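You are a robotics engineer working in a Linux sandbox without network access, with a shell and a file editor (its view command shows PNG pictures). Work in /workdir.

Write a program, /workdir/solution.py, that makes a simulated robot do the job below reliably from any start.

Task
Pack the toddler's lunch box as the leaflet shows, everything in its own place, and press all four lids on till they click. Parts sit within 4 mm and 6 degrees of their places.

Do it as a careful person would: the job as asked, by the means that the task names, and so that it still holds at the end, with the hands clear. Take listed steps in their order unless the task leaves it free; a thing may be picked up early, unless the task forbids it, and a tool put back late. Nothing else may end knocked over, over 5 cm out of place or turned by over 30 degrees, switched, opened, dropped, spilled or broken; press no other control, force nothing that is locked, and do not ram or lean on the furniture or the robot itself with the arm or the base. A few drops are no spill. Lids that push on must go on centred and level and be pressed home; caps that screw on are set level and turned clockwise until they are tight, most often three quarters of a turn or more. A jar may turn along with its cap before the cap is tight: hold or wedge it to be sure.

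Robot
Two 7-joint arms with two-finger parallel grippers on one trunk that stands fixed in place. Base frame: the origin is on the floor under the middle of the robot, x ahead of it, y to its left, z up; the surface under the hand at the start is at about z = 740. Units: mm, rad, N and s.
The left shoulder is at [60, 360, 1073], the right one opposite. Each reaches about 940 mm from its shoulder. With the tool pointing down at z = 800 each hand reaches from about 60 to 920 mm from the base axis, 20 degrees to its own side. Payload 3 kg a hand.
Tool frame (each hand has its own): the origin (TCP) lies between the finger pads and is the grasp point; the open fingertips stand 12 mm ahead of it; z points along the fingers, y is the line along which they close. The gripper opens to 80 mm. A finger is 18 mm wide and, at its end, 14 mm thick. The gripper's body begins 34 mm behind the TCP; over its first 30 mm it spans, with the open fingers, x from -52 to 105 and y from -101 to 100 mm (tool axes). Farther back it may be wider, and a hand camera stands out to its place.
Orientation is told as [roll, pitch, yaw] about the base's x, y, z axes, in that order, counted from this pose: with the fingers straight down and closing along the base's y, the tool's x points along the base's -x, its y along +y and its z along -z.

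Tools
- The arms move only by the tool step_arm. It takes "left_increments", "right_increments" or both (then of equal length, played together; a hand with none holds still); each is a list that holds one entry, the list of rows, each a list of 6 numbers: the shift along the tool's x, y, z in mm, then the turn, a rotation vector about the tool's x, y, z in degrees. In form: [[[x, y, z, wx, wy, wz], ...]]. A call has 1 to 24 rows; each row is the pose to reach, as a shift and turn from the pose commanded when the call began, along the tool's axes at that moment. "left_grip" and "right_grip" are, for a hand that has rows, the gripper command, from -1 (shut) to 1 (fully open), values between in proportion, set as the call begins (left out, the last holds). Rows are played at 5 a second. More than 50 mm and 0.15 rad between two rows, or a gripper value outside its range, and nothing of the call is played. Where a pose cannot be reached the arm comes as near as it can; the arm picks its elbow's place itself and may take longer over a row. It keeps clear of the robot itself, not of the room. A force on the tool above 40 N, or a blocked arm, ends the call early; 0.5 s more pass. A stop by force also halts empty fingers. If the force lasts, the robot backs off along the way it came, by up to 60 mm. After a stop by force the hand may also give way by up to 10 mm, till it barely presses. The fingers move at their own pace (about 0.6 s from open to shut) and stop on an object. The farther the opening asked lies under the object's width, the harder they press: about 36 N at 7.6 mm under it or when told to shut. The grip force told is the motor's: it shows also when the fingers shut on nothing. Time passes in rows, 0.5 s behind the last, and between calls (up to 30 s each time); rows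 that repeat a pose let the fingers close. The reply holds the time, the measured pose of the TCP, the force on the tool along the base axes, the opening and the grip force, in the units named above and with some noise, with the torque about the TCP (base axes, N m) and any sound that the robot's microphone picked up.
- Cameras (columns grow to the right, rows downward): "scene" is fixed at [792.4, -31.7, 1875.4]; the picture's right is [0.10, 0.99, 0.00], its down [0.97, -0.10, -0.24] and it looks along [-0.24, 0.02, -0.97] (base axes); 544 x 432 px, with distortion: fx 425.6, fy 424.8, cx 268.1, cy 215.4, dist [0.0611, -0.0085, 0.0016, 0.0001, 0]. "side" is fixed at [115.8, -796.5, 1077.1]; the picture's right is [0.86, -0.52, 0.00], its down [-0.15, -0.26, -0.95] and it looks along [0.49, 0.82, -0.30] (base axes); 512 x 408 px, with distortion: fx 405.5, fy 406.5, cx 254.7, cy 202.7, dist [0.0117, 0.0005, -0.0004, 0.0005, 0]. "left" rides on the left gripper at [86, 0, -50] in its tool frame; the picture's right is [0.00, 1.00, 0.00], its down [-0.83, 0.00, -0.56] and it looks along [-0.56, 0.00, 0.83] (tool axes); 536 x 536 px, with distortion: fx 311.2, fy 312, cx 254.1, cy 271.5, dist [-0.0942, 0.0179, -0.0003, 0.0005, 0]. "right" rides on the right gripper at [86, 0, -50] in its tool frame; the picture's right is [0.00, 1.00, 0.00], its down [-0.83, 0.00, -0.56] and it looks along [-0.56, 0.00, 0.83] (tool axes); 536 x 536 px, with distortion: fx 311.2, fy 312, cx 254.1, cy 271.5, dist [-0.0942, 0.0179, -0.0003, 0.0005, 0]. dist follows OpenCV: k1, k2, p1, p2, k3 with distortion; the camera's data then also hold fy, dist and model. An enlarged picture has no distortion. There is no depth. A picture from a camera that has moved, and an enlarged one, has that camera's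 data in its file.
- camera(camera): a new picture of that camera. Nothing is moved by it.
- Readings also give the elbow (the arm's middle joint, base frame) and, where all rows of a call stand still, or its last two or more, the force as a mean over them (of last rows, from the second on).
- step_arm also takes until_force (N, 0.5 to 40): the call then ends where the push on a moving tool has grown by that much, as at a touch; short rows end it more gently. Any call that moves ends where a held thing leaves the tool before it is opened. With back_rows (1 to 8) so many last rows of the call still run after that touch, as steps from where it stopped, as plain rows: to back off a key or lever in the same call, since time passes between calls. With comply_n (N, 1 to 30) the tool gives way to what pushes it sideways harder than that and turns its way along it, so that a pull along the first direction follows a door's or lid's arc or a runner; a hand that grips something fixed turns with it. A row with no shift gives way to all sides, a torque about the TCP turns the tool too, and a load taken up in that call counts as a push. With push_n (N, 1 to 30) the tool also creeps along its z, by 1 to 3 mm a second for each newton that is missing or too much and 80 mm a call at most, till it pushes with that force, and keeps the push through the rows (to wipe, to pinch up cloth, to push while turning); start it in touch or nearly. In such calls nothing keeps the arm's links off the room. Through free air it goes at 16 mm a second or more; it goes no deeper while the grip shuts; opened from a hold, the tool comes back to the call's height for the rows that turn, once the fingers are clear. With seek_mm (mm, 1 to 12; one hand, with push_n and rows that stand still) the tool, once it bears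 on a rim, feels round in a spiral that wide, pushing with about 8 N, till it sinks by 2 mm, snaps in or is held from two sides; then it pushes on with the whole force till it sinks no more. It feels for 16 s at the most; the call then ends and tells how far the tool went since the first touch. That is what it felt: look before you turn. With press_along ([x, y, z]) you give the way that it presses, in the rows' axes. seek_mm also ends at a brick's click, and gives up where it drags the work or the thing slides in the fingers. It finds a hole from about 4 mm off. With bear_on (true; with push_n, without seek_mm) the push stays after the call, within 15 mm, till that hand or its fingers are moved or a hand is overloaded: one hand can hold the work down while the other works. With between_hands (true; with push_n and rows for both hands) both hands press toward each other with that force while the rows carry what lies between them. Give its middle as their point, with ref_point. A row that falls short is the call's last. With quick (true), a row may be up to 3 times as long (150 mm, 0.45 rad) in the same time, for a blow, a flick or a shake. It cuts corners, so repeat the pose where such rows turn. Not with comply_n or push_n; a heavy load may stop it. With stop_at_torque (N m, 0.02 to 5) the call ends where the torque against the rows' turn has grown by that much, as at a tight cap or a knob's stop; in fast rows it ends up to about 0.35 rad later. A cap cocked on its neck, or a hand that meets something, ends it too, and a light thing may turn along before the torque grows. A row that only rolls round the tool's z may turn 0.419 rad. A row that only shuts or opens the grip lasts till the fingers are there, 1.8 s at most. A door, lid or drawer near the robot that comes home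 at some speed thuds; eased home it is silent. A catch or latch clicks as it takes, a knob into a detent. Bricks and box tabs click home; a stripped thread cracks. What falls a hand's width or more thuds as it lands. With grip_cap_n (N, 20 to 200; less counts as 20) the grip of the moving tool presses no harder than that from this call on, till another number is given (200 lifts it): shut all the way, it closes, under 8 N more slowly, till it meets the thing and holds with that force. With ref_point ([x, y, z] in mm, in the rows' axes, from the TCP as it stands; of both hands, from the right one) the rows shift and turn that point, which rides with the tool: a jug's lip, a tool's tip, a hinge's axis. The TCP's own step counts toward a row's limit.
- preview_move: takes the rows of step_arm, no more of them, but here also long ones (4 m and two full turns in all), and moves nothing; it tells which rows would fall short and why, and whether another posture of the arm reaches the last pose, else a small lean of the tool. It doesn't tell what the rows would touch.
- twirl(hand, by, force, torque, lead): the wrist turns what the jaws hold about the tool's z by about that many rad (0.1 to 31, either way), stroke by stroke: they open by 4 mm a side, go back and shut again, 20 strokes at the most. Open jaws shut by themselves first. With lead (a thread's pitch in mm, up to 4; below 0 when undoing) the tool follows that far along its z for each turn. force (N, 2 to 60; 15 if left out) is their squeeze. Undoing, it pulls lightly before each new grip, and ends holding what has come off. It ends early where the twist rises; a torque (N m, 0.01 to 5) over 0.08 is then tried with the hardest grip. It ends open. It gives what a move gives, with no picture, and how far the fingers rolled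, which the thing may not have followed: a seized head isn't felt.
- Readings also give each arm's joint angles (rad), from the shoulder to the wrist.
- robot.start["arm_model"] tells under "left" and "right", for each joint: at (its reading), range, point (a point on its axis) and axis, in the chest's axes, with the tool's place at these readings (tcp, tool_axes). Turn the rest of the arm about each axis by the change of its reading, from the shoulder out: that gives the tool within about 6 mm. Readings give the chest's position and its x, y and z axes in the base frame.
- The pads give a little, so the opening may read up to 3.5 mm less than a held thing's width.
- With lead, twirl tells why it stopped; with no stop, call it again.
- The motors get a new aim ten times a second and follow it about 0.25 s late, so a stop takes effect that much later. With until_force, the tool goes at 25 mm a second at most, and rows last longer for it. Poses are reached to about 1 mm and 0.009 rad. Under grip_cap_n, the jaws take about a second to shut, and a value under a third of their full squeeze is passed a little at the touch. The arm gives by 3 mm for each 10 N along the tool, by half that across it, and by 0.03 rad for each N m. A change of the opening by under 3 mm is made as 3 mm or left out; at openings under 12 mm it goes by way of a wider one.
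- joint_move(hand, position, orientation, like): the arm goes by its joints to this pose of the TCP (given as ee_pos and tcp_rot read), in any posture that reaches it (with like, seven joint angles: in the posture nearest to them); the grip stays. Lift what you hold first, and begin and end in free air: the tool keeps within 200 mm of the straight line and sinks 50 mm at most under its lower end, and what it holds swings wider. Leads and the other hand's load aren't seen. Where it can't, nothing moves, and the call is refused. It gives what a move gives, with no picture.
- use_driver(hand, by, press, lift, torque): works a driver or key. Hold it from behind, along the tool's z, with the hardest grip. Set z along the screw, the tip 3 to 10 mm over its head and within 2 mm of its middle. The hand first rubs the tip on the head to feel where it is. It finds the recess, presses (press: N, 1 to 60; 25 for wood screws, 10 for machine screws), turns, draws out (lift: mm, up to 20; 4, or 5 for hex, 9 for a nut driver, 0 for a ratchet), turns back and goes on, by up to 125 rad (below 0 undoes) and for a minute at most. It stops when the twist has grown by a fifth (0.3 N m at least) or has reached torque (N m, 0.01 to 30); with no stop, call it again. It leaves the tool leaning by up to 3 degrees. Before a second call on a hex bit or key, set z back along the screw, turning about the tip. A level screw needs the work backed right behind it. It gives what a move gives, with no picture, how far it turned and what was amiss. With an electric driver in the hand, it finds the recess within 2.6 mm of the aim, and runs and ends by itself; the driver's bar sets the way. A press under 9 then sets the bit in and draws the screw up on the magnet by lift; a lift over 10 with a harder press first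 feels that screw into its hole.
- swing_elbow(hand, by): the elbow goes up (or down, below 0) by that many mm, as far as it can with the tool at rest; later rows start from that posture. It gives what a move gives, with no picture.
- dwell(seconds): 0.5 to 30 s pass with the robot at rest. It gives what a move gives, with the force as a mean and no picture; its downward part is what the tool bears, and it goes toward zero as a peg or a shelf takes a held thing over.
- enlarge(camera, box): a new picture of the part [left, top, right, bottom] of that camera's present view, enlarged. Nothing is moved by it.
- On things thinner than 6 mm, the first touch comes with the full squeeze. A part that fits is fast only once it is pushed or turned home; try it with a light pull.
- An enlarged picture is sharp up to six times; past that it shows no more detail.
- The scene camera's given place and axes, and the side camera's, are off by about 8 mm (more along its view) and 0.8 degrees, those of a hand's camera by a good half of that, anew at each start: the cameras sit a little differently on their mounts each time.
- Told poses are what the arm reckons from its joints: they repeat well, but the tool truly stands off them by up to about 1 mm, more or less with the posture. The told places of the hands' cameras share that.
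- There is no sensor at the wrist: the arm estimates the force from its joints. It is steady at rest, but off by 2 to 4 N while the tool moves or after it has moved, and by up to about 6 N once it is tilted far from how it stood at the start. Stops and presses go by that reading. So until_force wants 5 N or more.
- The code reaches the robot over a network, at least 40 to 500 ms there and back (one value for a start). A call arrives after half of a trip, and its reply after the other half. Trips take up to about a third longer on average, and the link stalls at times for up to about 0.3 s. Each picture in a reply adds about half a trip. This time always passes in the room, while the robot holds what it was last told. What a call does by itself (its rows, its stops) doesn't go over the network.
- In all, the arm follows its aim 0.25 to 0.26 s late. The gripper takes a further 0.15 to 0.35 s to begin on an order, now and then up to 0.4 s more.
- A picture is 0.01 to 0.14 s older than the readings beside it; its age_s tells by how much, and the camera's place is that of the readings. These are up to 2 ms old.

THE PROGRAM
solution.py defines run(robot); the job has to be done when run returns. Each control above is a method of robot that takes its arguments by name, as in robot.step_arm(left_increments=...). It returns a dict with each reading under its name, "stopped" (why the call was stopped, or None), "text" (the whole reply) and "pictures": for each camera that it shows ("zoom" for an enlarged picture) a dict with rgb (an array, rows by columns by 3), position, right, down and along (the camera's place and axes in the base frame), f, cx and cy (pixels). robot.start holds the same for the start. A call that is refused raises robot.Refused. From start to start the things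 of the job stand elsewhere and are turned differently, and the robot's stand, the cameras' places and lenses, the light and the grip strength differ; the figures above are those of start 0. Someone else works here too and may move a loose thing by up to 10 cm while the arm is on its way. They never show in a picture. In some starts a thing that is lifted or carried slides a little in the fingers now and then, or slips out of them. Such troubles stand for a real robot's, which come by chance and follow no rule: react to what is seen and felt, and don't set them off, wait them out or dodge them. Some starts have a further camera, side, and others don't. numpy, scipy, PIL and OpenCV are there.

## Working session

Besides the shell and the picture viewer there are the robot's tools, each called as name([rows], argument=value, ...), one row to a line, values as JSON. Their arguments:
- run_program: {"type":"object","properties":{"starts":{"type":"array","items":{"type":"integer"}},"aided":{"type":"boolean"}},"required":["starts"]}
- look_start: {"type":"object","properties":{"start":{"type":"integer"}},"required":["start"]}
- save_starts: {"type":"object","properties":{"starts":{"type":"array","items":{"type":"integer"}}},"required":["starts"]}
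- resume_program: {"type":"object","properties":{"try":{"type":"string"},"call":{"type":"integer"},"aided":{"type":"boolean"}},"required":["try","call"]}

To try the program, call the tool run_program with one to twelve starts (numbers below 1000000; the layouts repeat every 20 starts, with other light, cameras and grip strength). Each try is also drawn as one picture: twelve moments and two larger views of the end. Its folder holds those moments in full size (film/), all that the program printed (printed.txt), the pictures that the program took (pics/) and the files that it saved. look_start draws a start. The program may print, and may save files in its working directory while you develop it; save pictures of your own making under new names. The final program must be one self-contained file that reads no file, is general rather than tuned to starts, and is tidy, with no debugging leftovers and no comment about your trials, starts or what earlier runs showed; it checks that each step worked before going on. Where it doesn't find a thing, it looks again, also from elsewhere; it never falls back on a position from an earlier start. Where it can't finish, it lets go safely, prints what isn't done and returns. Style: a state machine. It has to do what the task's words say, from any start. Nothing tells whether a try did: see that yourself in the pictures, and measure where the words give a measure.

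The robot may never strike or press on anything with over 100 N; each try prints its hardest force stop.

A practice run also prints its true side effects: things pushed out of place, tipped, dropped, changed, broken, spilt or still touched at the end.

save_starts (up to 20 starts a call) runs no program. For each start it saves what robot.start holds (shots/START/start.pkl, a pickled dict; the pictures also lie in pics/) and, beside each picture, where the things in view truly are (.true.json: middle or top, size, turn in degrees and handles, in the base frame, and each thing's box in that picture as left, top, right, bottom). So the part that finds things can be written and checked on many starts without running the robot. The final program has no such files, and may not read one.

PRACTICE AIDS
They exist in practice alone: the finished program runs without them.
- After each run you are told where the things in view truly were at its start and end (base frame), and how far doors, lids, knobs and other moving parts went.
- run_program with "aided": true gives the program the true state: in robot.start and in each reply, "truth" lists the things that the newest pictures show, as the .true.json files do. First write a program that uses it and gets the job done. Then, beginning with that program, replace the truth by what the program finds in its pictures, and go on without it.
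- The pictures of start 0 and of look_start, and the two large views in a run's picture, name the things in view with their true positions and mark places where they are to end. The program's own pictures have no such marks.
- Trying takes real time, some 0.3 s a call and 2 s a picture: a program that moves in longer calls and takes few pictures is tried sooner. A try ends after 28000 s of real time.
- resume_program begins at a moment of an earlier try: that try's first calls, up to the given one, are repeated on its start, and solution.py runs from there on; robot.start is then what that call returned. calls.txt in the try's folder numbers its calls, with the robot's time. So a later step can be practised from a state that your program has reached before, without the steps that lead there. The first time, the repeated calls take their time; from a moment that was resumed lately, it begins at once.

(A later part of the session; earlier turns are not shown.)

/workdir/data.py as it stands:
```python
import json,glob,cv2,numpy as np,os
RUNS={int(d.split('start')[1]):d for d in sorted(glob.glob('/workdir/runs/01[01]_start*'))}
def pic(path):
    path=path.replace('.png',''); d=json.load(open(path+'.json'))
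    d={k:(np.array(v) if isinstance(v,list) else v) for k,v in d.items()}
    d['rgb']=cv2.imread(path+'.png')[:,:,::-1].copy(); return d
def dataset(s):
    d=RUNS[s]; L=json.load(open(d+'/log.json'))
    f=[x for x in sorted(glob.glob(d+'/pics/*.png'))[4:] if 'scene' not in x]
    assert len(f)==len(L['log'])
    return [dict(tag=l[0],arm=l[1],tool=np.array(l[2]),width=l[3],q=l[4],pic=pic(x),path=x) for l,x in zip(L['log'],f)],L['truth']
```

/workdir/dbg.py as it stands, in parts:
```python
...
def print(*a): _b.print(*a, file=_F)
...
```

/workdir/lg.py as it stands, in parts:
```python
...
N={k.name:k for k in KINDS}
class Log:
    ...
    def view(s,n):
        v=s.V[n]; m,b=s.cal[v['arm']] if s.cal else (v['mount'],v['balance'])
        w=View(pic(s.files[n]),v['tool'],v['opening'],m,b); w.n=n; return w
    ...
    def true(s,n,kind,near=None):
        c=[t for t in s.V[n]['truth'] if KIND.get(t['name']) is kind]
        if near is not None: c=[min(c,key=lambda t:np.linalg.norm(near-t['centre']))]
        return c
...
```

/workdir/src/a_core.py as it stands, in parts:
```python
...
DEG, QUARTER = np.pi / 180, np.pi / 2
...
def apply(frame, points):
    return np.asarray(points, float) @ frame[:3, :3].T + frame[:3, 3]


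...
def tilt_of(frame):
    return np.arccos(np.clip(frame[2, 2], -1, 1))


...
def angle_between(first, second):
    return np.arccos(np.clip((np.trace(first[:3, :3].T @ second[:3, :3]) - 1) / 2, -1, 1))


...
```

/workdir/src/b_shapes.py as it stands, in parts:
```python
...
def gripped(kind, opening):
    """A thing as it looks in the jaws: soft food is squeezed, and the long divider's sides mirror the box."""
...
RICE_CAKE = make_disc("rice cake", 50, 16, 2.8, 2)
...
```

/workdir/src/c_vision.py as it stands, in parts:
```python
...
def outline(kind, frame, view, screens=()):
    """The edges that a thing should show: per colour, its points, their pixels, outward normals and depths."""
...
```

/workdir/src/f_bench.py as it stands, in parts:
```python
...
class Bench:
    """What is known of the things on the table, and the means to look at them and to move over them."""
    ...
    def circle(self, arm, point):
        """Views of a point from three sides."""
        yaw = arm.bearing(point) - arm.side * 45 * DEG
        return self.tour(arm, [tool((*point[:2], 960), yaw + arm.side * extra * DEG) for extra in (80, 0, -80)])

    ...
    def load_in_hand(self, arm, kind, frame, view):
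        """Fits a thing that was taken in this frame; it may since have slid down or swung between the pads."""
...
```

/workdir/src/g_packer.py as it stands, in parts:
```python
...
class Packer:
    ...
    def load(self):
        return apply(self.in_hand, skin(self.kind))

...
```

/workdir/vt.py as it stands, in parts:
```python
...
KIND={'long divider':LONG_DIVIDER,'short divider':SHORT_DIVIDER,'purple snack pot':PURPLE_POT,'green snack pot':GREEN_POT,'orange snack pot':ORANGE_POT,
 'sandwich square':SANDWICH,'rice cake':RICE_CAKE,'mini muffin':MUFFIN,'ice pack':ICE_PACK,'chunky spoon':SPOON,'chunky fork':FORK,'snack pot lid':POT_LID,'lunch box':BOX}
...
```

View /workdir/a.png

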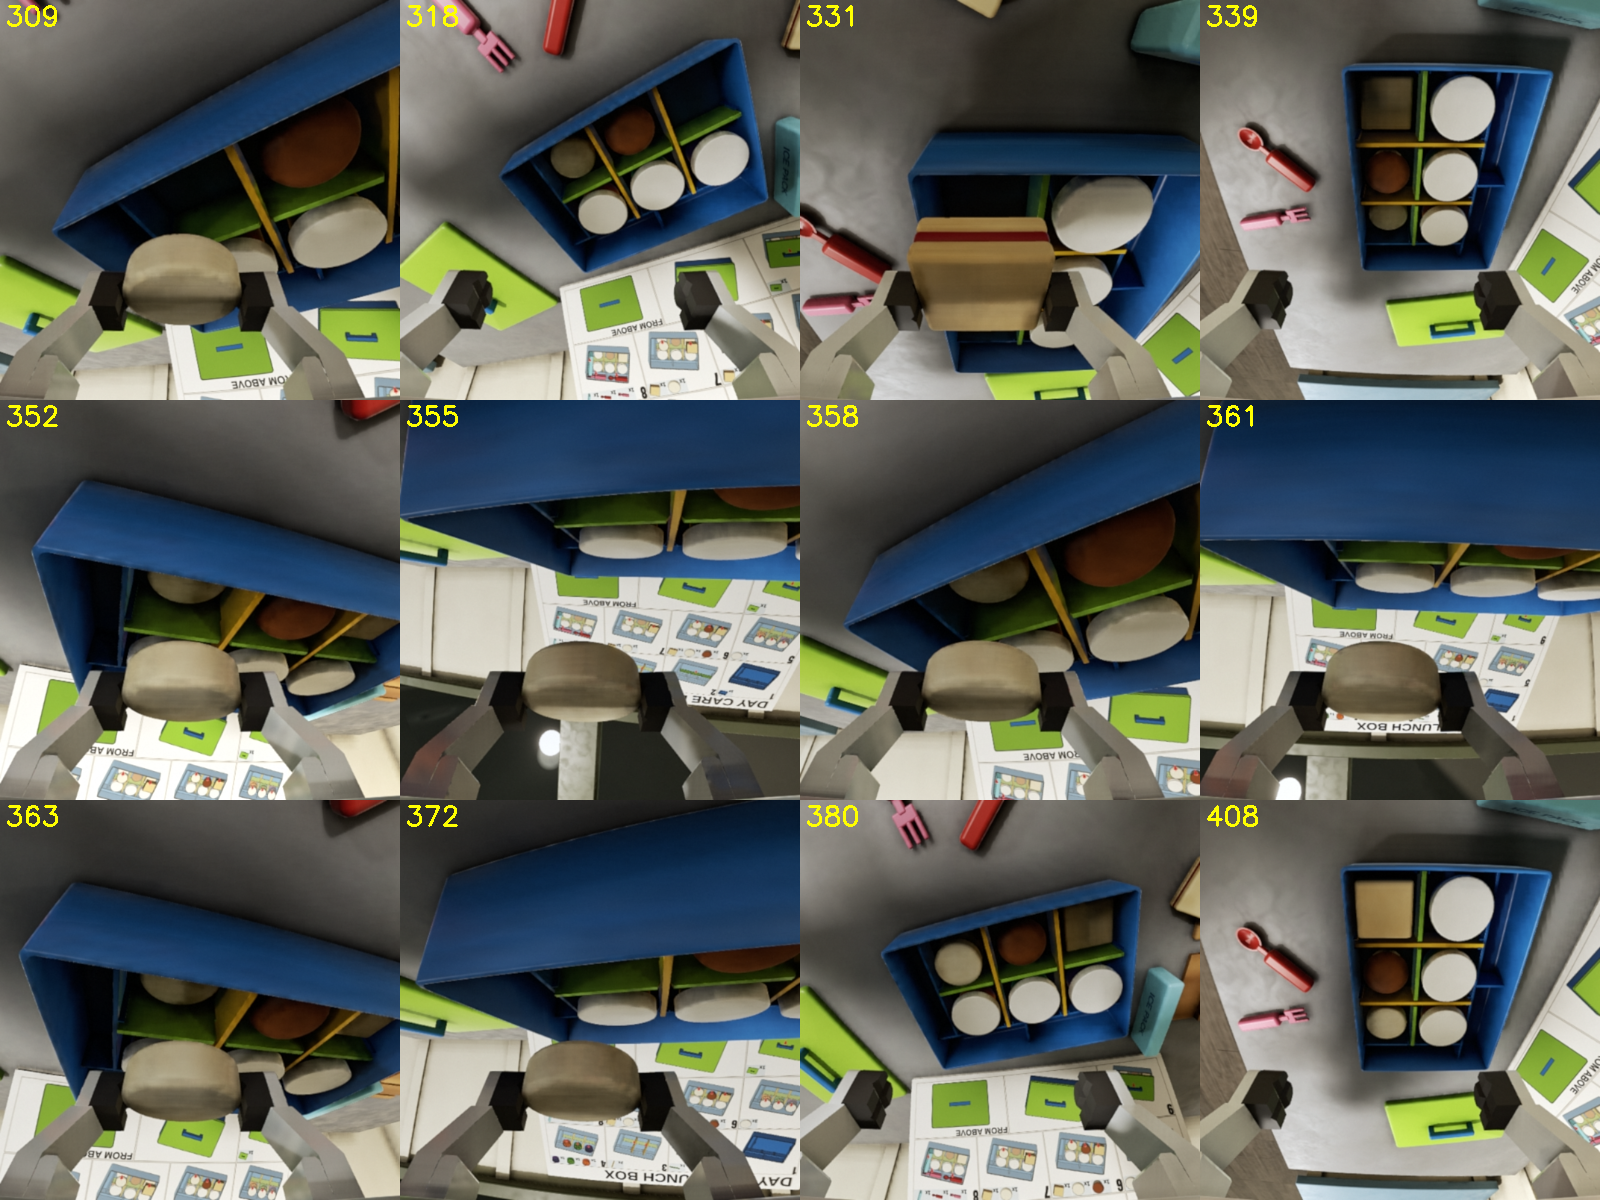

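```bash
cd /workdir; cat > pc.py <<'E'
"""pc.py RUNDIR: picture name -> call number"""
import sys,glob
def pc(d):
    d=glob.glob('/workdir/runs/'+d+'*')[0]
    calls=[int(l.split()[0]) for l in open(d+'/calls.txt') if l.split()[3] in('camera','enlarge')]
    pics=[p for p in sorted(glob.glob(d+'/pics/*.png')) if '/000_' not in p]
    return dict(zip(calls,pics))
if __name__=='__main__':
    print(' '.join('%d=%s'%(c,p.split('/')[-1][:-4]) for c,p in pc(sys.argv[1]).items() if int(sys.argv[2])<=c<=int(sys.argv[3])))
E
python pc.py 045_start202 255 370; cat > solution.py <<'E'
def run(robot):
    for c in ('left','scene'):
        r=robot.camera(camera=c)
        for t in r['truth']:
            if t['name'] in('rice cake','lunch box'): print(c,t['name'],t['centre'],t['yaw'],t['tilt'])
E
```

```text
259=297_left 261=299_left 263=301_left 271=309_left 279=318_left 281=320_left 283=322_left 291=331_left 299=339_left 301=341_left 303=343_left 311=352_left 314=355_left 317=358_left 320=361_left 322=363_left 325=366_left 327=368_left 330=372_left 338=380_left 345=387_left 347=390_left 349=392_left 357=400_left 365=408_left 369=413_right
```

resume_program(try="045_start202", call=279, aided=true)

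```text
start 202: the program ran to its end; ended at 519 s after 2 calls; force stops 0; side effects: none; picture: runs/046_start202/film.png
truly, at the start (base frame, mm): lunch box middle [709.0, -116.0, 768.0], turned -84.0 degrees; long divider middle [796.0, 190.0, 764.0], turned -90.0 degrees; short divider middle [724.0, 190.0, 764.0], turned -90.0 degrees; short divider middle [760.0, 190.0, 764.0], turned -90.0 degrees; purple snack pot middle [581.0, -411.0, 759.0], turned 105.0 degrees; green snack pot middle [558.0, -571.0, 759.0], turned -133.0 degrees; orange snack pot middle [591.0, -299.0, 759.0], turned -82.0 degrees; sandwich square middle [632.0, 89.0, 759.0], turned 160.0 degrees; rice cake middle [437.0, 232.0, 748.0], turned -138.0 degrees; sandwich square middle [657.0, 365.0, 757.0], turned -98.0 degrees; rice cake middle [873.0, 170.0, 748.0], turned -147.0 degrees; mini muffin middle [530.0, 170.0, 770.0], turned -127.0 degrees; ice pack middle [782.0, 63.0, 763.0], turned 179.0 degrees; chunky spoon middle [527.0, -114.0, 748.0], turned 139.0 degrees; chunky fork middle [507.0, -206.0, 748.0], turned 16.0 degrees; snack pot lid middle [496.0, -289.0, 745.0], turned 75.0 degrees
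truly, at the end (base frame, mm): lunch box middle [711.0, -115.0, 768.0], turned -84.0 degrees; long divider middle [692.0, -103.0, 762.0], turned -84.0 degrees; short divider middle [695.0, -138.0, 762.0], turned 6.0 degrees; short divider middle [688.0, -69.0, 762.0], turned 6.0 degrees; purple snack pot middle [720.0, -31.0, 763.0], turned 126.0 degrees; green snack pot middle [724.0, -99.0, 763.0], turned -80.0 degrees; orange snack pot middle [734.0, -167.0, 763.0], turned -61.0 degrees; sandwich square middle [632.0, 89.0, 759.0], turned 160.0 degrees; rice cake middle [666.0, -174.0, 752.0], turned -42.0 degrees; sandwich square middle [657.0, 365.0, 757.0], turned -98.0 degrees; rice cake middle [873.0, 170.0, 748.0], turned -147.0 degrees; mini muffin middle [658.0, -107.0, 764.0], turned 134.0 degrees; ice pack middle [782.0, 63.0, 763.0], turned 179.0 degrees; chunky spoon middle [527.0, -114.0, 748.0], turned 139.0 degrees; chunky fork middle [507.0, -206.0, 748.0], turned 16.0 degrees; snack pot lid middle [720.0, -30.0, 782.0], turned 86.0 degrees
left lunch box [711.0, -115.0, 768.0] -84.0 0
left rice cake [666.0, -174.0, 752.0] -42.0 0
left rice cake [873.0, 170.0, 748.0] -147.0 0
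scene lunch box [711.0, -115.0, 768.0] -84.0 0
scene rice cake [666.0, -174.0, 752.0] -42.0 0
scene rice cake [873.0, 170.0, 748.0] -147.0 0
```

```bash
cd /workdir; cat src/c_vision.py src/d_search.py
```

```text
# ----------------------------------------------------------------------------- seeing

# colour: middle of its hues, their half range, least and greatest saturation
COLOURS = {
    "blue": (216, 14, 0.45, 2), "lime": (79, 15, 0.45, 2), "green": (110, 20, 0.4, 2),
    "yellow": (50, 13, 0.5, 2), "orange": (19, 11, 0.68, 2), "brown": (20, 11, 0.48, 2),
    "red": (2, 11, 0.5, 2), "jam": (358, 22, 0.42, 2), "pink": (338, 17, 0.25, 0.8), "warm pink": (348, 27, 0.25, 2),
    "purple": (255, 30, 0.35, 2), "ice": (187, 20, 0.17, 0.65), "wood": (38, 13, 0.26, 0.75),
    "tan": (25, 11, 0.42, 0.9), "mirroring lime": (100, 78, 0.15, 2), "reddish": (350, 42, 0.15, 2),
    "bread": (50, 18, 0.1, 0.46), "white": (45, 400, -1, 0.3),
}
PALE = ("white", "bread")


def hand_blocks(opening):
    """The gripper's body, pads and fingers in the tool frame."""
    half = opening / 2
    blocks = [block((-32, 32), (-101, 101), (-64, -34))]
    for s in (-1, 1):
        blocks += [block((-9, 9), (s * half, s * (half + 14)), (-9, 12)),
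                   block((-11, 11), (s * (half + 4), s * (half + 21)), (-16, -9)),
                   block((-11, 11), (s * (half + 8), s * (half + 27)), (-34, -16))]
    return blocks


def hidden(eye, points, frame, solids, swell=0.0):
    """Which points the bounding blocks of some solids hide from the eye."""
    start = apply(inverse(frame), eye)
    rays = apply(inverse(frame), points) - start + 1e-9
    near = (np.array([solid.min(0) for solid in solids])[:, None] - swell - start) / rays
    far = (np.array([solid.max(0) for solid in solids])[:, None] + swell - start) / rays
    enter, leave = np.minimum(near, far).max(2), np.maximum(near, far).min(2)
    return np.any((enter < leave) & (leave > 0) & (enter < 1 - (1.5 + 2 * swell) / np.linalg.norm(rays, axis=1)), axis=0)


class View:
    """A hand camera's picture with the pose of the camera and of its tool."""

    def __init__(self, picture, tool_pose, opening, mount, balance):
        axes = np.array([picture["right"], picture["down"], picture["along"]]).T
        self.told = pose(picture["position"], turn(turn_vector(axes)))
        self.tool, self.hand = tool_pose, hand_blocks(opening)
        self.focal = np.array([picture["f"], picture.get("fy", picture["f"])])
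        self.centre = np.array([picture["cx"], picture["cy"]])
        self.dist = np.array(picture.get("dist", np.zeros(5)), float)
        self.raw = picture["rgb"]
        self.limit = np.array(self.raw.shape[1::-1]) - 1
        self.remount(mount)
        self.rebalance(balance)

    def remount(self, mount):
        self.frame = self.told @ pose(mount[:3], turn(mount[3:]))
        self.eye = self.frame[:3, 3]

    def rebalance(self, balance):
        self.image = cv2.GaussianBlur((self.raw / balance).astype(np.float32), (0, 0), 0.8)
        self.maps = {}

    def brightened(self):
        """The same view with its shadows lifted."""
        view = copy(self)
        view.image, view.maps = 255 * (self.image / 255) ** 0.6, {}
        return view

    def project(self, points):
        """Pixels and depths of points in the base frame."""
        local = (points - self.eye) @ self.frame[:3, :3]
        depth = np.maximum(local[:, 2], 1.0)
        x, y = np.clip(local[:, :2] / depth[:, None], -1.5, 1.5).T
        k1, k2, p1, p2, k3 = self.dist
        r = x * x + y * y
        gain = 1 + r * (k1 + r * (k2 + r * k3))
        bent = np.c_[x * gain + 2 * p1 * x * y + p2 * (r + 2 * x * x), y * gain + p1 * (r + 2 * y * y) + 2 * p2 * x * y]
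        return bent * self.focal + self.centre, depth

    def sees(self, points, margin=4):
        """Which points lie in the picture and not behind the robot's own hand."""
        pixels, depth = self.project(points)
        inside = (depth > 20) & np.all((pixels > margin) & (pixels < self.limit - margin), axis=1)
        return inside & ~hidden(self.eye, points, self.tool, self.hand, 1.0)

    @cached_property
    def field(self):
        """1 for the pixels that show the room, 0 for those of the hand and of the picture's border."""
        rows, columns = np.mgrid[:self.limit[1] + 1:4, :self.limit[0] + 1:4]
        flat = cv2.undistortPoints(((np.c_[columns.ravel(), rows.ravel()] - self.centre) / self.focal)[:, None],
                                   np.eye(3), self.dist)[:, 0]
        seen = self.sees(apply(self.frame, 500 * np.c_[flat, np.ones(len(flat))])).reshape(rows.shape)
        return cv2.resize(cv2.erode(seen.astype(np.uint8), np.ones((3, 3))), self.raw.shape[1::-1])

    def sample(self, image, pixels):
        return cv2.remap(image, pixels.astype(np.float32), None, cv2.INTER_LINEAR, borderMode=cv2.BORDER_REPLICATE)

    def likeness(self, colour):
        """For each pixel, from 0 to 1, how well it has this colour."""
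        middle, spread, least, most = COLOURS[colour]
        hue, saturation, value = cv2.split(cv2.cvtColor(self.image / 255, cv2.COLOR_RGB2HSV))
        terms = [(spread - abs(wrap(hue - middle, 360))) / 6, (saturation - least) / 0.12,
                 (most - saturation) / 0.12, (value - 0.04) / 0.04]
        return np.clip(np.min(terms, axis=0) + 0.5, 0, 1).astype(np.float32)

    def contrast(self, colour):
        """A map that falls where a thing of this colour ends; pale things end where it gets darker."""
        if colour not in self.maps:
            like = self.likeness(colour)
            self.maps = dict(list(self.maps.items())[-1:])      # they are large, so two are kept at most
            self.maps[colour] = 0.8 * (np.log(self.image[..., 1:] + 12).sum(2) + like) if colour in PALE else like
        return self.maps[colour]


def along_polygon(corners, spacing):
    """Evenly spread points on a closed polygon, and its direction at each."""
    sides = np.roll(corners, -1, axis=0) - corners
    lengths = np.linalg.norm(sides, axis=1)
    ends = np.cumsum(lengths)
    marks = np.arange(spacing / 2, ends[-1], spacing)
    index = np.searchsorted(ends, marks)
    direction = unit(sides[index])
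    return corners[index] + direction * (marks - ends[index] + lengths[index])[:, None], direction


def outline(kind, frame, view, screens=()):
    """The edges that a thing should show: per colour, its points, their pixels, outward normals and depths."""
    eye = apply(inverse(frame), view.eye)
    gaze = unit(kind.points.mean(0) - eye)
    across = unit(np.cross(gaze, [0.31, 0.95, 0.05]))
    axes = np.array([across, np.cross(gaze, across), gaze]).T

    def flat(points):
        local = (points - eye) @ axes
        return (100 * local[:, :2] / np.maximum(local[:, 2:], 1.0)).astype(np.float32)

    loops = [(points[cv2.convexHull(flat(points), returnPoints=False)[::-1, 0]], colour) for points, colour in kind.hulls]
    bodies = len(loops)
    for points, colour in kind.faces:
        normal = unit(np.cross(points - points[0], np.roll(points, -1, axis=0) - points[0]).sum(0))
        seen = flat(points) * np.float32(view.focal[0] / 100)
        if normal @ (eye - points.mean(0)) > 0 and cv2.contourArea(seen) > 1.8 * cv2.arcLength(seen, True):
            loops.append((points, colour))
    result = []
    for number, (corners, colour) in enumerate(loops):
        points, direction = along_polygon(corners, np.clip(max(kind.size) / 30, 2.0, 4.0))
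        placed = apply(frame, points)
        keep = view.sees(placed)
        for other in range(bodies if number < bodies else 0):
            if np.linalg.norm(kind.centres[other] - eye) < np.linalg.norm(kind.centres[number] - eye):
                border = flat(loops[other][0])
                sides = unit(np.roll(border, -1, axis=0) - border)
                offsets = flat(points)[:, None] - border
                keep &= (offsets[..., 1] * sides[:, 0] - offsets[..., 0] * sides[:, 1]).max(1) > 0.05
        for screen in screens:
            keep &= ~hidden(view.eye, placed, screen.frame, screen.kind.solids, 0.5)
        if keep.any():
            pixels, depth = view.project(placed[keep])
            tangent = unit(view.project(apply(frame, points[keep] + 0.2 * direction[keep]))[0] - pixels)
            result.append((colour, points[keep], pixels, np.c_[-tangent[:, 1], tangent[:, 0]], depth))
    return result


def match(kind, frame, view, reach, screens=()):
    """Finds, within reach (mm) of each outline point, the edge in the picture.

    Returns rows of: the point (3), its edge's pixel (2), the normal (2), mm per pixel, the edge's
    clearness from 0 to 1, and its offset in pixels.
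    """
    found = [np.zeros((0, 10))]
    for colour, points, pixels, normals, depth in outline(kind, frame, view, screens):
        if colour == "pink" and abs(frame[2, 0]) > 0.7:     # on its end, the fork is lit by what it stands on
            colour = "warm pink"
        scale = depth / view.focal[0]
        span = np.clip(reach / scale, 2.0, 40.0)
        steps = np.arange(-int(span.max()) - 4, int(span.max()) + 5.0)
        line = pixels[:, None] + normals[:, None] * steps[:, None]
        aside = 1.3 * normals[:, None, ::-1] * (1, -1)
        colours = sum(view.sample(view.image, line + k * aside) for k in (-1, 0, 1)) / 3
        inside = view.sample(view.contrast(colour), line)
        change = (colours[:, 2:] - colours[:, :-2]) / 2
        if colour not in PALE:
            change -= 0.85 * change.mean(2, keepdims=True)
        slope = np.linalg.norm(change, axis=2)
        slope, before, after = slope[:, 2:-2], slope[:, 1:-3], slope[:, 3:-1]
        light = (colours[:, 1:-5] + colours[:, 5:-1]).max(2) / 2 + 25
        fall = np.clip((inside[:, :-6] + inside[:, 1:-5] - inside[:, 5:-1] - inside[:, 6:]) / 2, 0, 1)
        clear = np.minimum(slope / light / 0.035, 1) * (0.2 + 0.8 * np.minimum(2 * fall, 1))
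        offset = steps[3:-3] + np.clip((before - after) / (2 * (before + after - 2 * slope) - 1e-6), -0.5, 0.5)
        peak = (slope >= before) & (slope > after) & (abs(offset) <= span[:, None])
        merit = peak * clear * (slope / light) ** 0.3 * np.exp(-(offset / span[:, None]) ** 2)
        best = np.arange(len(points)), merit.argmax(1)
        found.append(np.c_[points, pixels + normals * offset[best][:, None], normals, scale,
                           clear[best] * peak[best], offset[best]])
    return np.vstack(found)


def misses(edges, frame, view):
    """How far, in pixels, a thing's outline lies from the edges found."""
    return ((view.project(apply(frame, edges[:, :3]))[0] - edges[:, 3:5]) * edges[:, 5:7]).sum(1)


def adjust(residuals, nudges, weights, tolerance, prior):
    """Robust Gauss-Newton: the small change of parameters that makes residuals and prior least."""
    change = np.zeros(len(nudges))
    base, base_prior = residuals(change), prior(change)
    probes = np.diag(nudges)
    slopes = np.array([residuals(probe) - base for probe in probes]).T
    prior_slopes = np.array([prior(probe) - base_prior for probe in probes]).T
    for _ in range(6):
        weight = weights / (1 + ((base + slopes @ change) / tolerance) ** 2) ** 2
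        normal = slopes.T @ (slopes * weight[:, None]) + prior_slopes.T @ prior_slopes + 1e-7 * np.eye(len(change))
        change = -np.linalg.solve(normal, slopes.T @ (weight * base) + prior_slopes.T @ base_prior)
    return change * nudges


def moved(frame, change, about):
    """A frame shifted by change[:3] and turned by change[3:] about a point of its own."""
    pivot, rotation = apply(frame, about), turn(change[3:])
    return pose(pivot + change[:3] - rotation @ pivot, rotation) @ frame


def rolled(frame, kind, angle):
    """A thing's frame turned about its length."""
    return moved(frame, np.r_[0, 0, 0, angle * frame[:3, 0]], kind.middle)


@dataclass(eq=False)
class Thing:
    kind: Kind
    frame: np.ndarray
    score: float = 0.0      # the share of its outline that the pictures bear out
    seen: int = 0           # how many outline points were in view
    perched: bool = False   # whether it rests in the box or on another part

    @property
    def middle(self):
        return apply(self.frame, self.kind.middle)

    @property
    def overturned(self):
        """Whether it is a long thing on its side, back or end."""
        return self.kind in LONG and tilt_of(self.frame) > 45 * DEG

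    @property
    def roll(self):
        """How far a long thing that lies is rolled over, in whole quarter turns."""
        along, across, up = self.frame[2, :3]
        return QUARTER * round(np.arctan2(across, up) / QUARTER) if self.kind in LONG and abs(along) < 0.8 else 0.0

    @property
    def straightened(self):
        """Its frame without its lean; a round thing that has fallen over keeps that."""
        if not self.kind.symmetry and tilt_of(self.frame) > 35 * DEG:
            return self.frame
        axis = self.frame[:3, abs(self.frame[2, :3]).argmax()]
        return moved(self.frame, np.r_[0, 0, 0, -lean_of(axis * np.sign(axis[2]))], self.kind.middle)

    @property
    def footprint(self):
        return cv2.convexHull(apply(self.frame, self.kind.points)[:, :2].astype(np.float32))

    @property
    def trust(self):
        """The score, less where little of the outline was in view."""
        return self.score * self.seen / (self.seen + 60)


def fit(kind, frame, views, prior, reaches=(8, 6, 4, 3, 2, 1.5), screens=()):
    """Moves a thing from this frame until its outline lies on the edges in the views.

    prior(frame) gives further residuals that say where the thing can be.
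    """
    for reach in reaches:
        sets = [(match(kind, frame, view, reach, screens), view) for view in views]
        edges = np.vstack([found for found, _ in sets])
        if len(edges) < 8:
            return Thing(kind, frame)
        change = adjust(
            lambda c: np.concatenate([misses(found, moved(frame, c, kind.middle), view) for found, view in sets]),
            np.array([0.05] * 3 + [0.001] * 3), 0.3 * edges[:, 8], np.maximum(0.6 * reach / edges[:, 7], 1.2),
            lambda c: prior(moved(frame, c, kind.middle)))
        frame = moved(frame, change, kind.middle)
    edges = np.vstack([match(kind, frame, view, 2.0, screens) for view in views])
    near = abs(edges[:, 9]) < np.maximum(1.0 / edges[:, 7], 1.2)
    return Thing(kind, frame, float((near * edges[:, 8]).sum() / max(len(edges), 30)), len(edges))


def snugness(thing, views, screens):
    """How closely, from 0 to 1, a thing's outline lies on those of its edges that enlarged views show."""
    edges = np.vstack([match(thing.kind, thing.frame, view, 1.5, screens) for view in views])
    return edges[:, 8] @ np.exp(-(edges[:, 9] * edges[:, 7] / 0.35) ** 2) / (edges[:, 8].sum() + 1)


def resting(kind, start, height=0.3, lean=0.001):
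    """Prior for a thing that keeps the height and the lean of its start, within these slacks."""
    level_of = apply(start, kind.middle)[2]
    return lambda frame: np.r_[(apply(frame, kind.middle)[2] - level_of) / height, (frame[2, :3] - start[2, :3]) / lean]


def close_to(start, about, slacks, axes=np.eye(3)):
    """Prior for a thing near its start; slacks are for the shifts of a point and the turns, along these axes."""
    def prior(frame):
        shift = apply(frame, about) - apply(start, about)
        return np.r_[shift @ axes, turn_vector(frame[:3, :3] @ start[:3, :3].T) @ axes] / slacks
    return prior


def facing(box_frame, views):
    """The box's frame the right way round: its outline is the same both ways, but not its partitions."""
    def evidence(frame):
        total = 0.0
        for view, partition in product(views, PARTITIONS[:2]):
            low, high = partition.min(0), partition.max(0)
            across = np.eye(3)[np.argmin(high - low)]
            middle, along = (low + high) / 2 + UP * high[2] / 2, (high - low) * (1 - across - UP)
            line = middle + np.linspace(-0.4, 0.4, 25)[:, None] * along
            points = apply(frame, line[:, None] + np.arange(-4, 5)[:, None] * across)
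            if view.sees(points[:, 4]).all():
                light = view.sample(view.image, view.project(points.reshape(-1, 3))[0].reshape(25, 9, 2)).sum(2)
                total += abs(np.median(np.diff(np.log(light + 15)), axis=0)).sum()
        return total

    return max((box_frame, box_frame @ level(0, 0, 0, np.pi)), key=evidence)


def calibrate(views, box_frame):
    """The error of a hand camera's told pose, and the fitted box, from views of the box."""
    mount = np.zeros(6)
    spread = np.array([5, 5, 5, 0.01, 0.01, 0.01])

    def placed(change):
        for view in views:
            view.remount(mount + change[:6])
        return moved(box_frame, np.r_[change[6:8], 0, 0, 0, change[8]], np.zeros(3))

    def residuals(change):
        frame = placed(change)
        return np.concatenate([misses(found, frame, view) for found, view in sets])

    box_frame = placed(np.zeros(9))
    for reach in (14, 10, 6, 4, 3, 2, 2):
        sets = [(match(BOX, box_frame, view, reach), view) for view in views]
        edges = np.vstack([found for found, _ in sets])
        change = adjust(residuals, np.array([0.05] * 3 + [2e-4] * 3 + [0.05, 0.05, 5e-4]), 0.3 * edges[:, 8],
                        np.maximum(0.6 * reach / edges[:, 7], 1.0), lambda c: (mount + c[:6]) / spread)
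        box_frame = placed(change)
        mount = mount + change[:6]
    return mount, fit(BOX, box_frame, views, None, reaches=())


def table_colour(views):
    """The colour cast of a camera: the tint of the grey table top in its pictures."""
    tints = []
    for view in views:
        pixels = view.raw[:int(0.6 * view.limit[1]):4, ::4].reshape(-1, 3).astype(float)
        top = pixels.max(1)
        grey = (np.ptp(pixels, axis=1) < 0.35 * top) & (top > 60) & (top < 190)
        tints.append(pixels[grey] / pixels[grey].mean(1, keepdims=True))
    return np.median(np.vstack(tints), axis=0)


# ----------------------------------------------------------------------------- finding

GRID = 3.0
CREDIBLE = 0.38
WORK_AREA = np.array([[240.0, -720.0], [1060.0, 720.0]])


def covers(footprint, point, margin=0.0):
    return cv2.pointPolygonTest(footprint, tuple(map(float, point[:2])), True) > -margin


def plan_view(colour, height, views, area):
    """How strongly the views show a colour at each place of a level plane."""
    x, y = np.mgrid[area[0, 0]:area[1, 0]:GRID, area[0, 1]:area[1, 1]:GRID]
    points = np.c_[x.ravel(), y.ravel(), np.full(x.size, height)]
    total, weights = np.zeros(x.shape), np.full(x.shape, 0.03)
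    for view in views:
        pixels = view.project(points)[0].reshape(*x.shape, 2)
        steepness = ((view.eye[2] - height) / np.linalg.norm(points - view.eye, axis=1)).reshape(x.shape)
        weight = view.sample(view.field, pixels) * steepness ** 4
        table = np.median(view.contrast(colour)[view.field > 0][::16])
        total += weight * np.maximum(view.sample(view.contrast(colour), pixels) - table, -0.1)
        weights += weight
    return (total / weights).astype(np.float32)


def stencil(kind, frame):
    """A filter that answers to a thing's footprint standing out from its surround."""
    half = int(np.linalg.norm(kind.size[:2]) / 2 / GRID) + 9
    inside = np.zeros((2 * half + 1,) * 2, np.uint8)
    for points, colour in kind.hulls:
        if colour == kind.colour:
            corners = (apply(frame, points)[:, 1::-1] / GRID + half) * 16
            cv2.fillConvexPoly(inside, cv2.convexHull(corners.astype(np.int32)), 1, shift=4)
    smear = int((0.55 * kind.size[2] - kind.size[1]) / 2 / GRID)
    if smear > 0:
        inside = cv2.dilate(inside, disc(smear))
    away = cv2.distanceTransform(1 - inside, cv2.DIST_L2, 3)
    core = (inside > 0) & (cv2.distanceTransform(inside, cv2.DIST_L2, 3) < 7)
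    surround = (away > 1) & (away < 6)
    return (core / core.sum() - surround / surround.sum()).astype(np.float32)


def guesses(kind, rest, views, area, number, taken, floor=TABLE):
    """The likeliest frames on a floor, away from the taken footprints, for a thing that lies in this way."""
    coloured = apply(rest, np.vstack([points for points, colour in kind.hulls if colour == kind.colour]))
    rest = shifted(rest, (coloured.min(0) + coloured.max(0)) * (-0.5, -0.5, 0))
    image = plan_view(kind.colour, floor + (RIM if kind is BOX else min(coloured[:, 2].max(), 22) + 2), views, area)
    order = kind.symmetry if tilt_of(rest) < 0.1 else 1
    step = np.clip(14 / max(kind.size[:2]), 4 * DEG, 30 * DEG)
    yaws = np.arange(0, 2 * np.pi / order, step) if order else [0.0]
    answers = np.array([cv2.filter2D(image, -1, stencil(kind, level(0, 0, 0, yaw) @ rest)) for yaw in yaws])
    best = answers.max(0)
    peaks = np.argwhere((best == cv2.dilate(best, np.ones((9, 9)))) & (best > 0.1))
    peaks = [peak for peak in peaks if not any(covers(footprint, area[0] + GRID * peak) for footprint in taken)]
    frames = []
    for i, j in sorted(peaks, key=lambda peak: -best[tuple(peak)])[:number]:
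        yaw = yaws[answers[:, i, j].argmax()]
        turns = [0] if order != 1 else [0, np.pi] if kind.symmetry else np.arange(8) * np.pi / 4
        frames += [level(*(area[0] + GRID * np.array([i, j])), floor, yaw + extra) @ rest for extra in turns]
    return frames


def best_views(kind, frame, views, number=4):
    """The views that show most of a thing, and from nearest."""
    points = apply(frame, kind.points[::max(len(kind.points) // 24, 1)])
    merits = [view.sees(points).mean() ** 2 / np.linalg.norm(view.eye - frame[:3, 3]) for view in views]
    return [views[k] for k in np.argsort(merits)[::-1][:number] if merits[k] > 0.1 * max(merits)]


def footings(kind, frame, supports):
    """The ways in which a thing at this place may rest: on the table, on a support, or against its edge.

    Yields each as a starting frame, its prior and the handicap of its score.
    """
    middle = apply(frame, kind.middle)
    base = shifted(frame, UP * (TABLE - apply(frame, kind.points)[:, 2].min()))
    on_table = True
    for support in supports:
        local, half = apply(inverse(support.frame), middle)[:2], support.kind.size[:2] / 2
        outward = local - np.clip(local, -half + 6, half - 6)
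        beyond, height = (abs(local) - half).max(), support.kind.size[2]
        on_table &= beyond > -6
        if beyond < 6:
            start = shifted(base, UP * height)
            yield start, resting(kind, start), 0.0
        if -6 < beyond < max(kind.size[:2]) / 2 + 8 and kind.size[0] < 150:
            down = unit(support.frame[:3, :2] @ outward)
            slope = np.arctan2(height, max(kind.size[:2]) * 0.75)
            start = moved(base, np.r_[0, 0, height * 0.7, slope * np.cross(UP, down)], kind.middle)
            yield start, resting(kind, start, 2.0, 0.1), 0.03
    if on_table:
        yield base, resting(kind, base), 0.0


def settle(kind, frame, views, supports, screens=(), reaches=(10, 6, 4, 2.5, 1.5)):
    """The best fit of a thing near this frame."""
    views = best_views(kind, frame, views)
    fits = [Thing(kind, frame)]
    for start, prior, handicap in footings(kind, frame, supports) if views else ():
        fits.append(fit(kind, start, views, prior, reaches, screens))
        fits[-1].score -= handicap
    return max(fits, key=lambda thing: thing.score)


def search(kind, views, known=(), area=WORK_AREA):
    """All that looks like this kind of thing in the views, apart from the known things; the best first."""
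    supports = [thing for thing in known if thing.kind in SUPPORTS]
    screens = [thing for thing in known if thing.kind in (BOX, RACK)]
    taken = [thing.footprint for thing in known if thing.kind not in SUPPORTS]
    number = kind.count + (9 if kind.colour in PALE else 3)
    reaches = (25, 15, 10, 6, 4, 2.5, 1.5) if kind.size[0] > 150 else (10, 6, 4, 2.5, 1.5)
    frames = [frame for rest in kind.rests for frame in guesses(kind, rest, views, area, number, taken)]
    if kind in DIVIDERS:
        frames += [rack.frame @ level(0, y, 0) for rack in supports if rack.kind is RACK for y in SLOTS]
    found = [settle(kind, frame, views, supports, screens, reaches) for frame in frames]
    if kind is BOX:     # its narrow compartments are so dark that a fit may leave them out
        found += [settle(kind, thing.frame @ level(x, y, 0), views, supports, screens, reaches)
                  for thing in sorted(found, key=lambda thing: -thing.trust)[:3:2] if thing.score < 0.85
                  for x, y in ((35, 0), (-35, 0), (0, 35), (0, -35))]
    return sorted(found, key=lambda thing: -thing.trust)


def tumbled(kind, views, known, area):
    """The best fit of a dropped thing that may have landed at any height and lean, in views from several sides."""
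    alike = [thing for thing in known if thing.kind.colour == kind.colour or {thing.kind.colour, kind.colour} <= set(PALE)]
    screens = [thing for thing in known if thing.kind in (BOX, RACK, *DIVIDERS)]
    fits = [Thing(kind, np.eye(4))]
    for floor, rest in product(TABLE + np.array([4, 24, 44]), kind.landings):
        taken = [thing.footprint for thing in alike if thing.middle[2] > floor - 10]
        for frame in guesses(kind, rest, views, area, 3, taken, floor):
            found = fit(kind, frame, views, resting(kind, frame, 15, 0.4), (14, 10, 7, 5, 3, 2, 1.5), screens)
            if (apply(found.frame, kind.points)[:, 2].min() > TABLE - 3
                    and all(np.linalg.norm(found.middle - thing.middle) > 10 for thing in alike)):
                found.perched = True
                fits.append(found)
    return max(fits, key=lambda thing: thing.trust)


def overlap(first, second):
    """Whether two fitted things claim the same room."""
    return (first.kind in SUPPORTS) == (second.kind in SUPPORTS) and (
        covers(first.footprint, second.middle, 6) or covers(second.footprint, first.middle, 6))


def discover(wanted, views, known, area=WORK_AREA):
    """Looks for as many things of each kind as wanted says, apart from the known ones."""
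    found = []
    for group in ((BOX, LEAFLET, COVER, BOARD, RACK), PARTS):
        fits = [thing for kind in group if wanted.get(kind) for thing in search(kind, views, known + found, area)]
        for thing in sorted(fits, key=lambda thing: -thing.trust):
            if (thing.trust > CREDIBLE and sum(other.kind is thing.kind for other in found) < wanted[thing.kind]
                    and not any(overlap(thing, other) for other in known + found)):
                found.append(thing)
    return found
```

```bash
cd /workdir; cat lg.py; grep -h "load_in_hand" runs/0[2-4]*/dbg.txt | awk '{t=$NF; sub(/t/,"",t); split(t,a,"/"); if (a[2]+0>5 && $NF ~ /^t/) print}' | awk '{k=$2" "$3; c[k]++} END{for(k in c) print k,c[k]}' | sort | head -40
```

```text
import glob,pickle,os,time,sys
exec(''.join(open(f).read() for f in sorted(glob.glob('/workdir/src/*.py'))))
from data import pic; from m import montage
np.set_printoptions(precision=1,suppress=True,linewidth=200)
_s=open('/workdir/vt.py').read(); exec(_s[_s.index('def draw'):_s.index('def boxtruth')]); exec(_s[_s.index('KIND={'):_s.index('def standing')])
N={k.name:k for k in KINDS}
class Log:
    def __init__(s,d):
        s.d=glob.glob('/workdir/runs/'+d+'*')[0]; z=pickle.load(open(s.d+'/log.pkl','rb'))
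        s.V={v['n']:v for v in z['views']}; s.fits=z['fits']; s.snaps=z['snaps']; s.cal=None
        if s.snaps: s.cal=dict(zip(('left','right'),s.snaps[min(s.snaps)]['arms']))
        f=sorted(glob.glob(s.d+'/pics/*.png'),key=lambda x:int(os.path.basename(x).split('_')[0])); f=[x for x in f if not os.path.basename(x).startswith('000')]
        f=[x for x in f if 'zoom' not in x]; s.files=dict(zip(sorted(s.V),f[-len(s.V):])); s.Z=sorted(z.get('zooms') or {})
    def view(s,n):
        v=s.V[n]; m,b=s.cal[v['arm']] if s.cal else (v['mount'],v['balance'])
        w=View(pic(s.files[n]),v['tool'],v['opening'],m,b); w.n=n; return w
    def things(s,n): return [Thing(N[k],f) for k,f,p in s.V[n]['things']]
    def true(s,n,kind,near=None):
        c=[t for t in s.V[n]['truth'] if KIND.get(t['name']) is kind]
        if near is not None: c=[min(c,key=lambda t:np.linalg.norm(near-t['centre']))]
        return c
    def survey(s): return [s.view(n) for n,v in s.V.items() if v['state']=='survey']
def plot(things,name,area=((300,-600),(1059,600)),k=0.9,marks=()):
    T=Terrain(things); h=T.heights[0].copy()
    for p in marks:
        q=(p[:,:2]-WORK_AREA[0]).astype(int).clip(0,np.array(h.shape)-1); h[q[:,0],q[:,1]]=200
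    a=(np.array(area)-WORK_AREA[0]).astype(int); im=h[a[0,0]:a[1,0],a[0,1]:a[1,1]][::-1,::-1]
    im=cv2.applyColorMap(np.clip(im*3.5,0,255).astype(np.uint8),cv2.COLORMAP_TURBO)
    cv2.imwrite(name,cv2.resize(im,None,fx=k,fy=k,interpolation=cv2.INTER_NEAREST))
def fake_arms(): return [Arm(None,n,{n+'_ee_pos':[400,300*s,1000],n+'_tcp_rot':[0,0,0]}) for n,s in (('left',1),('right',-1))]
def world(s): return [Thing(BOX,s['box'])]+[Thing(N[k],f) for k,f in s['loose']+s['packed']]
def zoom(L,n):
    z=pickle.load(open(L.d+'/log.pkl','rb'))['zooms']; v=L.V[n-1]; m,b=(v['mount'],v['balance'])
    return View(z[n],v['tool'],v['opening'],m,b)
fork v341 2
fork v343 2
fork v356 2
fork v360 2
fork v369 8
fork v372 2
fork v375 7
fork v381 1
fork v385 2
fork v394 4
fork v406 7
fork v411 2
fork v424 2
fork v64 2
fork v67 2
fork v78 7
fork v85 7
fork v97 2
ice pack 12
long divider 26
muffin v235 2
muffin v236 1
muffin v238 2
muffin v241 2
muffin v244 4
muffin v247 2
muffin v249 2
muffin v250 1
muffin v251 2
muffin v252 2
muffin v254 2
muffin v257 9
muffin v258 2
muffin v260 9
muffin v263 4
muffin v265 2
muffin v268 2
muffin v269 7
muffin v275 7
muffin v281 2
```

```bash
cd /workdir; nproc; cat > z1.py <<'E'
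from lg import *
from multiprocessing import Pool
def one(d):
    out=[]
    try: L=Log(d)
    except Exception as e: return out
    seen=set()
    for who,k,f0,f1,s,vs in L.fits:
        n=vs[-1]
        if who!='load_in_hand' or n in seen or n not in L.V or not L.V[n]['truth']: continue
        seen.add(n); kind=N[k]; v=L.view(n)
        class A: opening=L.V[n]['opening']
        r=Bench.load_in_hand(None,A,kind,f0,v)
        t=L.true(n,kind,r.middle) if any(KIND.get(t['name']) is kind for t in L.V[n]['truth']) else None
        t=t[0] if t and np.linalg.norm(r.middle-t[0]['centre'])<30 else None
        out.append(dict(d=d,n=n,k=k,f0=f0,r=r.frame,s=r.score,s0=s,t=t,o=A.opening))
    return out
ds=[d.split('/')[-1] for d in sorted(glob.glob('runs/0[2-4]*')) if os.path.exists(d+'/log.pkl') and int(d[5:8])>=23]
with Pool(8) as p: R=sum(p.map(one,ds,1),[])
pickle.dump(R,open('inhand.pkl','wb'))
print(len(R))
for x in R:
    a=angle_between(x['r'],x['f0'])/DEG; t=x['t']
    if a>7 or t and abs(t['tilt']-tilt_of(x['r'])/DEG)>6: print(x['d'],x['n'],x['k'],'s0 %.2f s %.2f swing %.0f start-tilt %.0f fit-tilt %.0f'%(x['s0'],x['s'],a,tilt_of(x['f0'])/DEG,tilt_of(x['r'])/DEG),t and ('true',t['tilt'],apply(x['r'],N[x['k']].middle)-t['centre']))
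E
time python z1.py | cut -c1-150 | head -90
```

```text
2
1343
026_start62 49 long divider s0 0.39 s 0.71 swing 0 start-tilt 2 fit-tilt 1 ('true', 9, array([ 0.7,  1.4, -1.1]))
026_start62 55 long divider s0 0.41 s 0.90 swing 10 start-tilt 5 fit-tilt 6 ('true', 9, array([ 0.2,  1. , -0.7]))
026_start62 61 long divider s0 0.68 s 0.51 swing 12 start-tilt 7 fit-tilt 6 ('true', 9, array([ 0.3,  0.1, -1.8]))
026_start73 61 long divider s0 0.92 s 0.84 swing 10 start-tilt 7 fit-tilt 17 ('true', 2, array([ 1.1,  2.9, 16.2]))
026_start73 83 long divider s0 0.36 s 0.78 swing 8 start-tilt 3 fit-tilt 6 ('true', 8, array([ 0.3, -0. , -1.8]))
026_start73 89 long divider s0 0.33 s 0.76 swing 9 start-tilt 8 fit-tilt 2 ('true', 4, array([ 0. , -0. , -2.7]))
026_start73 95 long divider s0 0.69 s 0.66 swing 14 start-tilt 9 fit-tilt 23 ('true', 3, array([ 1.1,  5.4, 15.5]))
026_start73 129 long divider s0 0.70 s 0.70 swing 10 start-tilt 10 fit-tilt 20 ('true', 8, array([ 1.3,  5.1, 19.7]))
029_start66 257 muffin s0 0.48 s 0.63 swing 13 start-tilt 79 fit-tilt 66 ('true', 72, array([-0.3, -1.5, -0.4]))
029_start66 260 muffin s0 0.52 s 0.65 swing 13 start-tilt 91 fit-tilt 78 ('true', 84, array([-0. , -1.3,  0.2]))
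031_start133 265 rice cake s0 0.54 s 0.70 swing 39 start-tilt 0 fit-tilt 39 ('true', 1, array([1.3, 0.3, 1.3]))
031_start75 414 spoon s0 0.86 s 0.85 swing 0 start-tilt 0 fit-tilt 0 ('true', 174, array([-1.4, -0.1,  0.1]))
034_start86 62 fork s0 0.59 s 0.57 swing 0 start-tilt 180 fit-tilt 180 ('true', 5, array([-0.2, -0.6, -0.1]))
034_start86 97 fork s0 0.85 s 0.82 swing 0 start-tilt 0 fit-tilt 0 ('true', 179, array([ 0.4, -0.8,  0.1]))
034_start87 85 fork s0 0.39 s 0.53 swing 0 start-tilt 0 fit-tilt 0 ('true', 179, array([ 1. , -1.7,  2.6]))
036_start89 575 ice pack s0 0.85 s 0.85 swing 3 start-tilt 90 fit-tilt 93 ('true', 86, array([-1.4,  0.5, -0. ]))
036_start91 369 fork s0 0.56 s 0.73 swing 27 start-tilt 90 fit-tilt 90 ('true', 89, array([-0.6, -3.5, -3.2]))
037_start121 65 short divider s0 0.55 s 0.72 swing 18 start-tilt 0 fit-tilt 18 ('true', 19, array([-1.3, -1.1,  3.6]))
037_start121 69 short divider s0 0.56 s 0.71 swing 15 start-tilt 19 fit-tilt 4 ('true', 1, array([-2. , -1.3,  6.2]))
040_start141 65 short divider s0 0.68 s 0.68 swing 0 start-tilt 0 fit-tilt 0 ('true', 11, array([ 1.6, -0. ,  7.5]))
040_start141 71 short divider s0 0.63 s 0.76 swing 7 start-tilt 0 fit-tilt 7 ('true', 11, array([-0.2, -0.2,  5.8]))
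040_start141 77 short divider s0 0.73 s 0.73 swing 0 start-tilt 7 fit-tilt 7 ('true', 1, array([-0. , -1.3,  5.8]))
043_start135 239 pot lid s0 0.23 s 0.73 swing 13 start-tilt 0 fit-tilt 13 None
043_start135 242 pot lid s0 0.20 s 0.75 swing 13 start-tilt 13 fit-tilt 0 None
043_start153 260 rice cake s0 0.55 s 0.67 swing 15 start-tilt 0 fit-tilt 15 ('true', 1, array([-0.8,  0.2, -4.3]))
043_start153 309 rice cake s0 0.52 s 0.65 swing 14 start-tilt 0 fit-tilt 14 ('true', 0, array([-0.3, -0.2, -4.5]))
044_start142 49 long divider s0 0.14 s 0.55 swing 9 start-tilt 0 fit-tilt 9 ('true', 0, array([-1.7,  1.9, 14.1]))
044_start142 55 long divider s0 0.12 s 0.43 swing 19 start-tilt 9 fit-tilt 10 ('true', 2, array([-2.2,  4.6,  3.4]))
044_start142 61 long divider s0 0.06 s 0.60 swing 21 start-tilt 19 fit-tilt 2 ('true', 9, array([-2.2,  6.6, -0.9]))
044_start142 67 long divider s0 0.34 s 0.58 swing 19 start-tilt 22 fit-tilt 3 ('true', 10, array([-1.2,  6.3,  0.7]))
real	0m40.726s
user	1m9.524s
sys	0m2.151s
```

```bash
cd /workdir; sed -n '/^def draw/,/^def boxtruth/p' vt.py; cat m.py; cat > z2.py <<'E'
from lg import *
R=pickle.load(open('inhand.pkl','rb'))
ims=[]
for d,n in (('031_start133',265),('043_start153',260),('044_start142',49),('026_start73',61)):
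    x=next(x for x in R if x['d']==d and x['n']==n); L=Log(d); v=L.view(n); kind=N[x['k']]; sh=gripped(kind,x['o'])
    for f in (x['f0'],x['r']):
        im=cv2.resize(v.raw[...,::-1],None,fx=2,fy=2,interpolation=cv2.INTER_CUBIC)
        for c,p,px,nn,dp in outline(sh,f,v):
            for q in px: cv2.circle(im,tuple((2*q+.5).astype(int)),1,(0,0,255),-1)
        ims.append(im[500:950,310:710] if kind is RICE_CAKE else cv2.resize(im[:,310:710],(400,1072))[:900])
cv2.imwrite('a.png',np.hstack([np.vstack(ims[0:2]),np.vstack(ims[2:4]),ims[4],ims[5]]))
E
python z2.py
```

```text
def draw(view,things,pad=25,size=330,screens=(),reach=2,box=None):
    K=4; pts=[]
    for t in things: pts.append(view.project(apply(t.frame,t.kind.points))[0])
    pts=np.vstack(pts).clip(0,535); c=(pts.min(0)+pts.max(0))/2; h=np.ptp(pts,axis=0).max()/2*1.15+6
    if box is not None: c,h=np.array(box[:2]),box[2]
    k=size/(2*h); M=np.array([[k,0,size/2-k*c[0]],[0,k,size/2-k*c[1]]])
    im=cv2.warpAffine(view.raw[:,:,::-1].copy(),M,(size,size),flags=cv2.INTER_CUBIC)
    for t in things:
        e=match(t.kind,t.frame,view,reach,screens)
        if not len(e): continue
        uv=view.project(apply(t.frame,e[:,:3]))[0]@M[:,:2].T+M[:,2]
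        for u,r in zip(uv,e):
            good=abs(r[9])<max(1/r[7],1.2) and r[8]>.5
            cv2.circle(im,tuple((u*16).round().astype(int)),14,(0,255,0) if good else (255,0,255),-1,cv2.LINE_AA,4)
    cv2.putText(im,' '.join('%.2f'%t.score for t in things),(3,14),0,.5,(0,255,255),1)
    return im
def boxtruth(T):
import sys,cv2,numpy as np
def montage(files,out,cols=3,scale=1.0):
    ims=[cv2.imread(f) if isinstance(f,str) else f for f in files]
    h=max(i.shape[0] for i in ims); w=max(i.shape[1] for i in ims)
    rows=(len(ims)+cols-1)//cols
    M=np.zeros((rows*h,cols*w,3),np.uint8)
    for k,i in enumerate(ims):
        r,c=divmod(k,cols); M[r*h:r*h+i.shape[0],c*w:c*w+i.shape[1]]=i
    if scale!=1: M=cv2.resize(M,None,fx=scale,fy=scale,interpolation=cv2.INTER_AREA if scale<1 else cv2.INTER_CUBIC)
    cv2.imwrite(out,M)
if __name__=='__main__':
    montage(sys.argv[4:],sys.argv[1],int(sys.argv[2]),float(sys.argv[3]))
```

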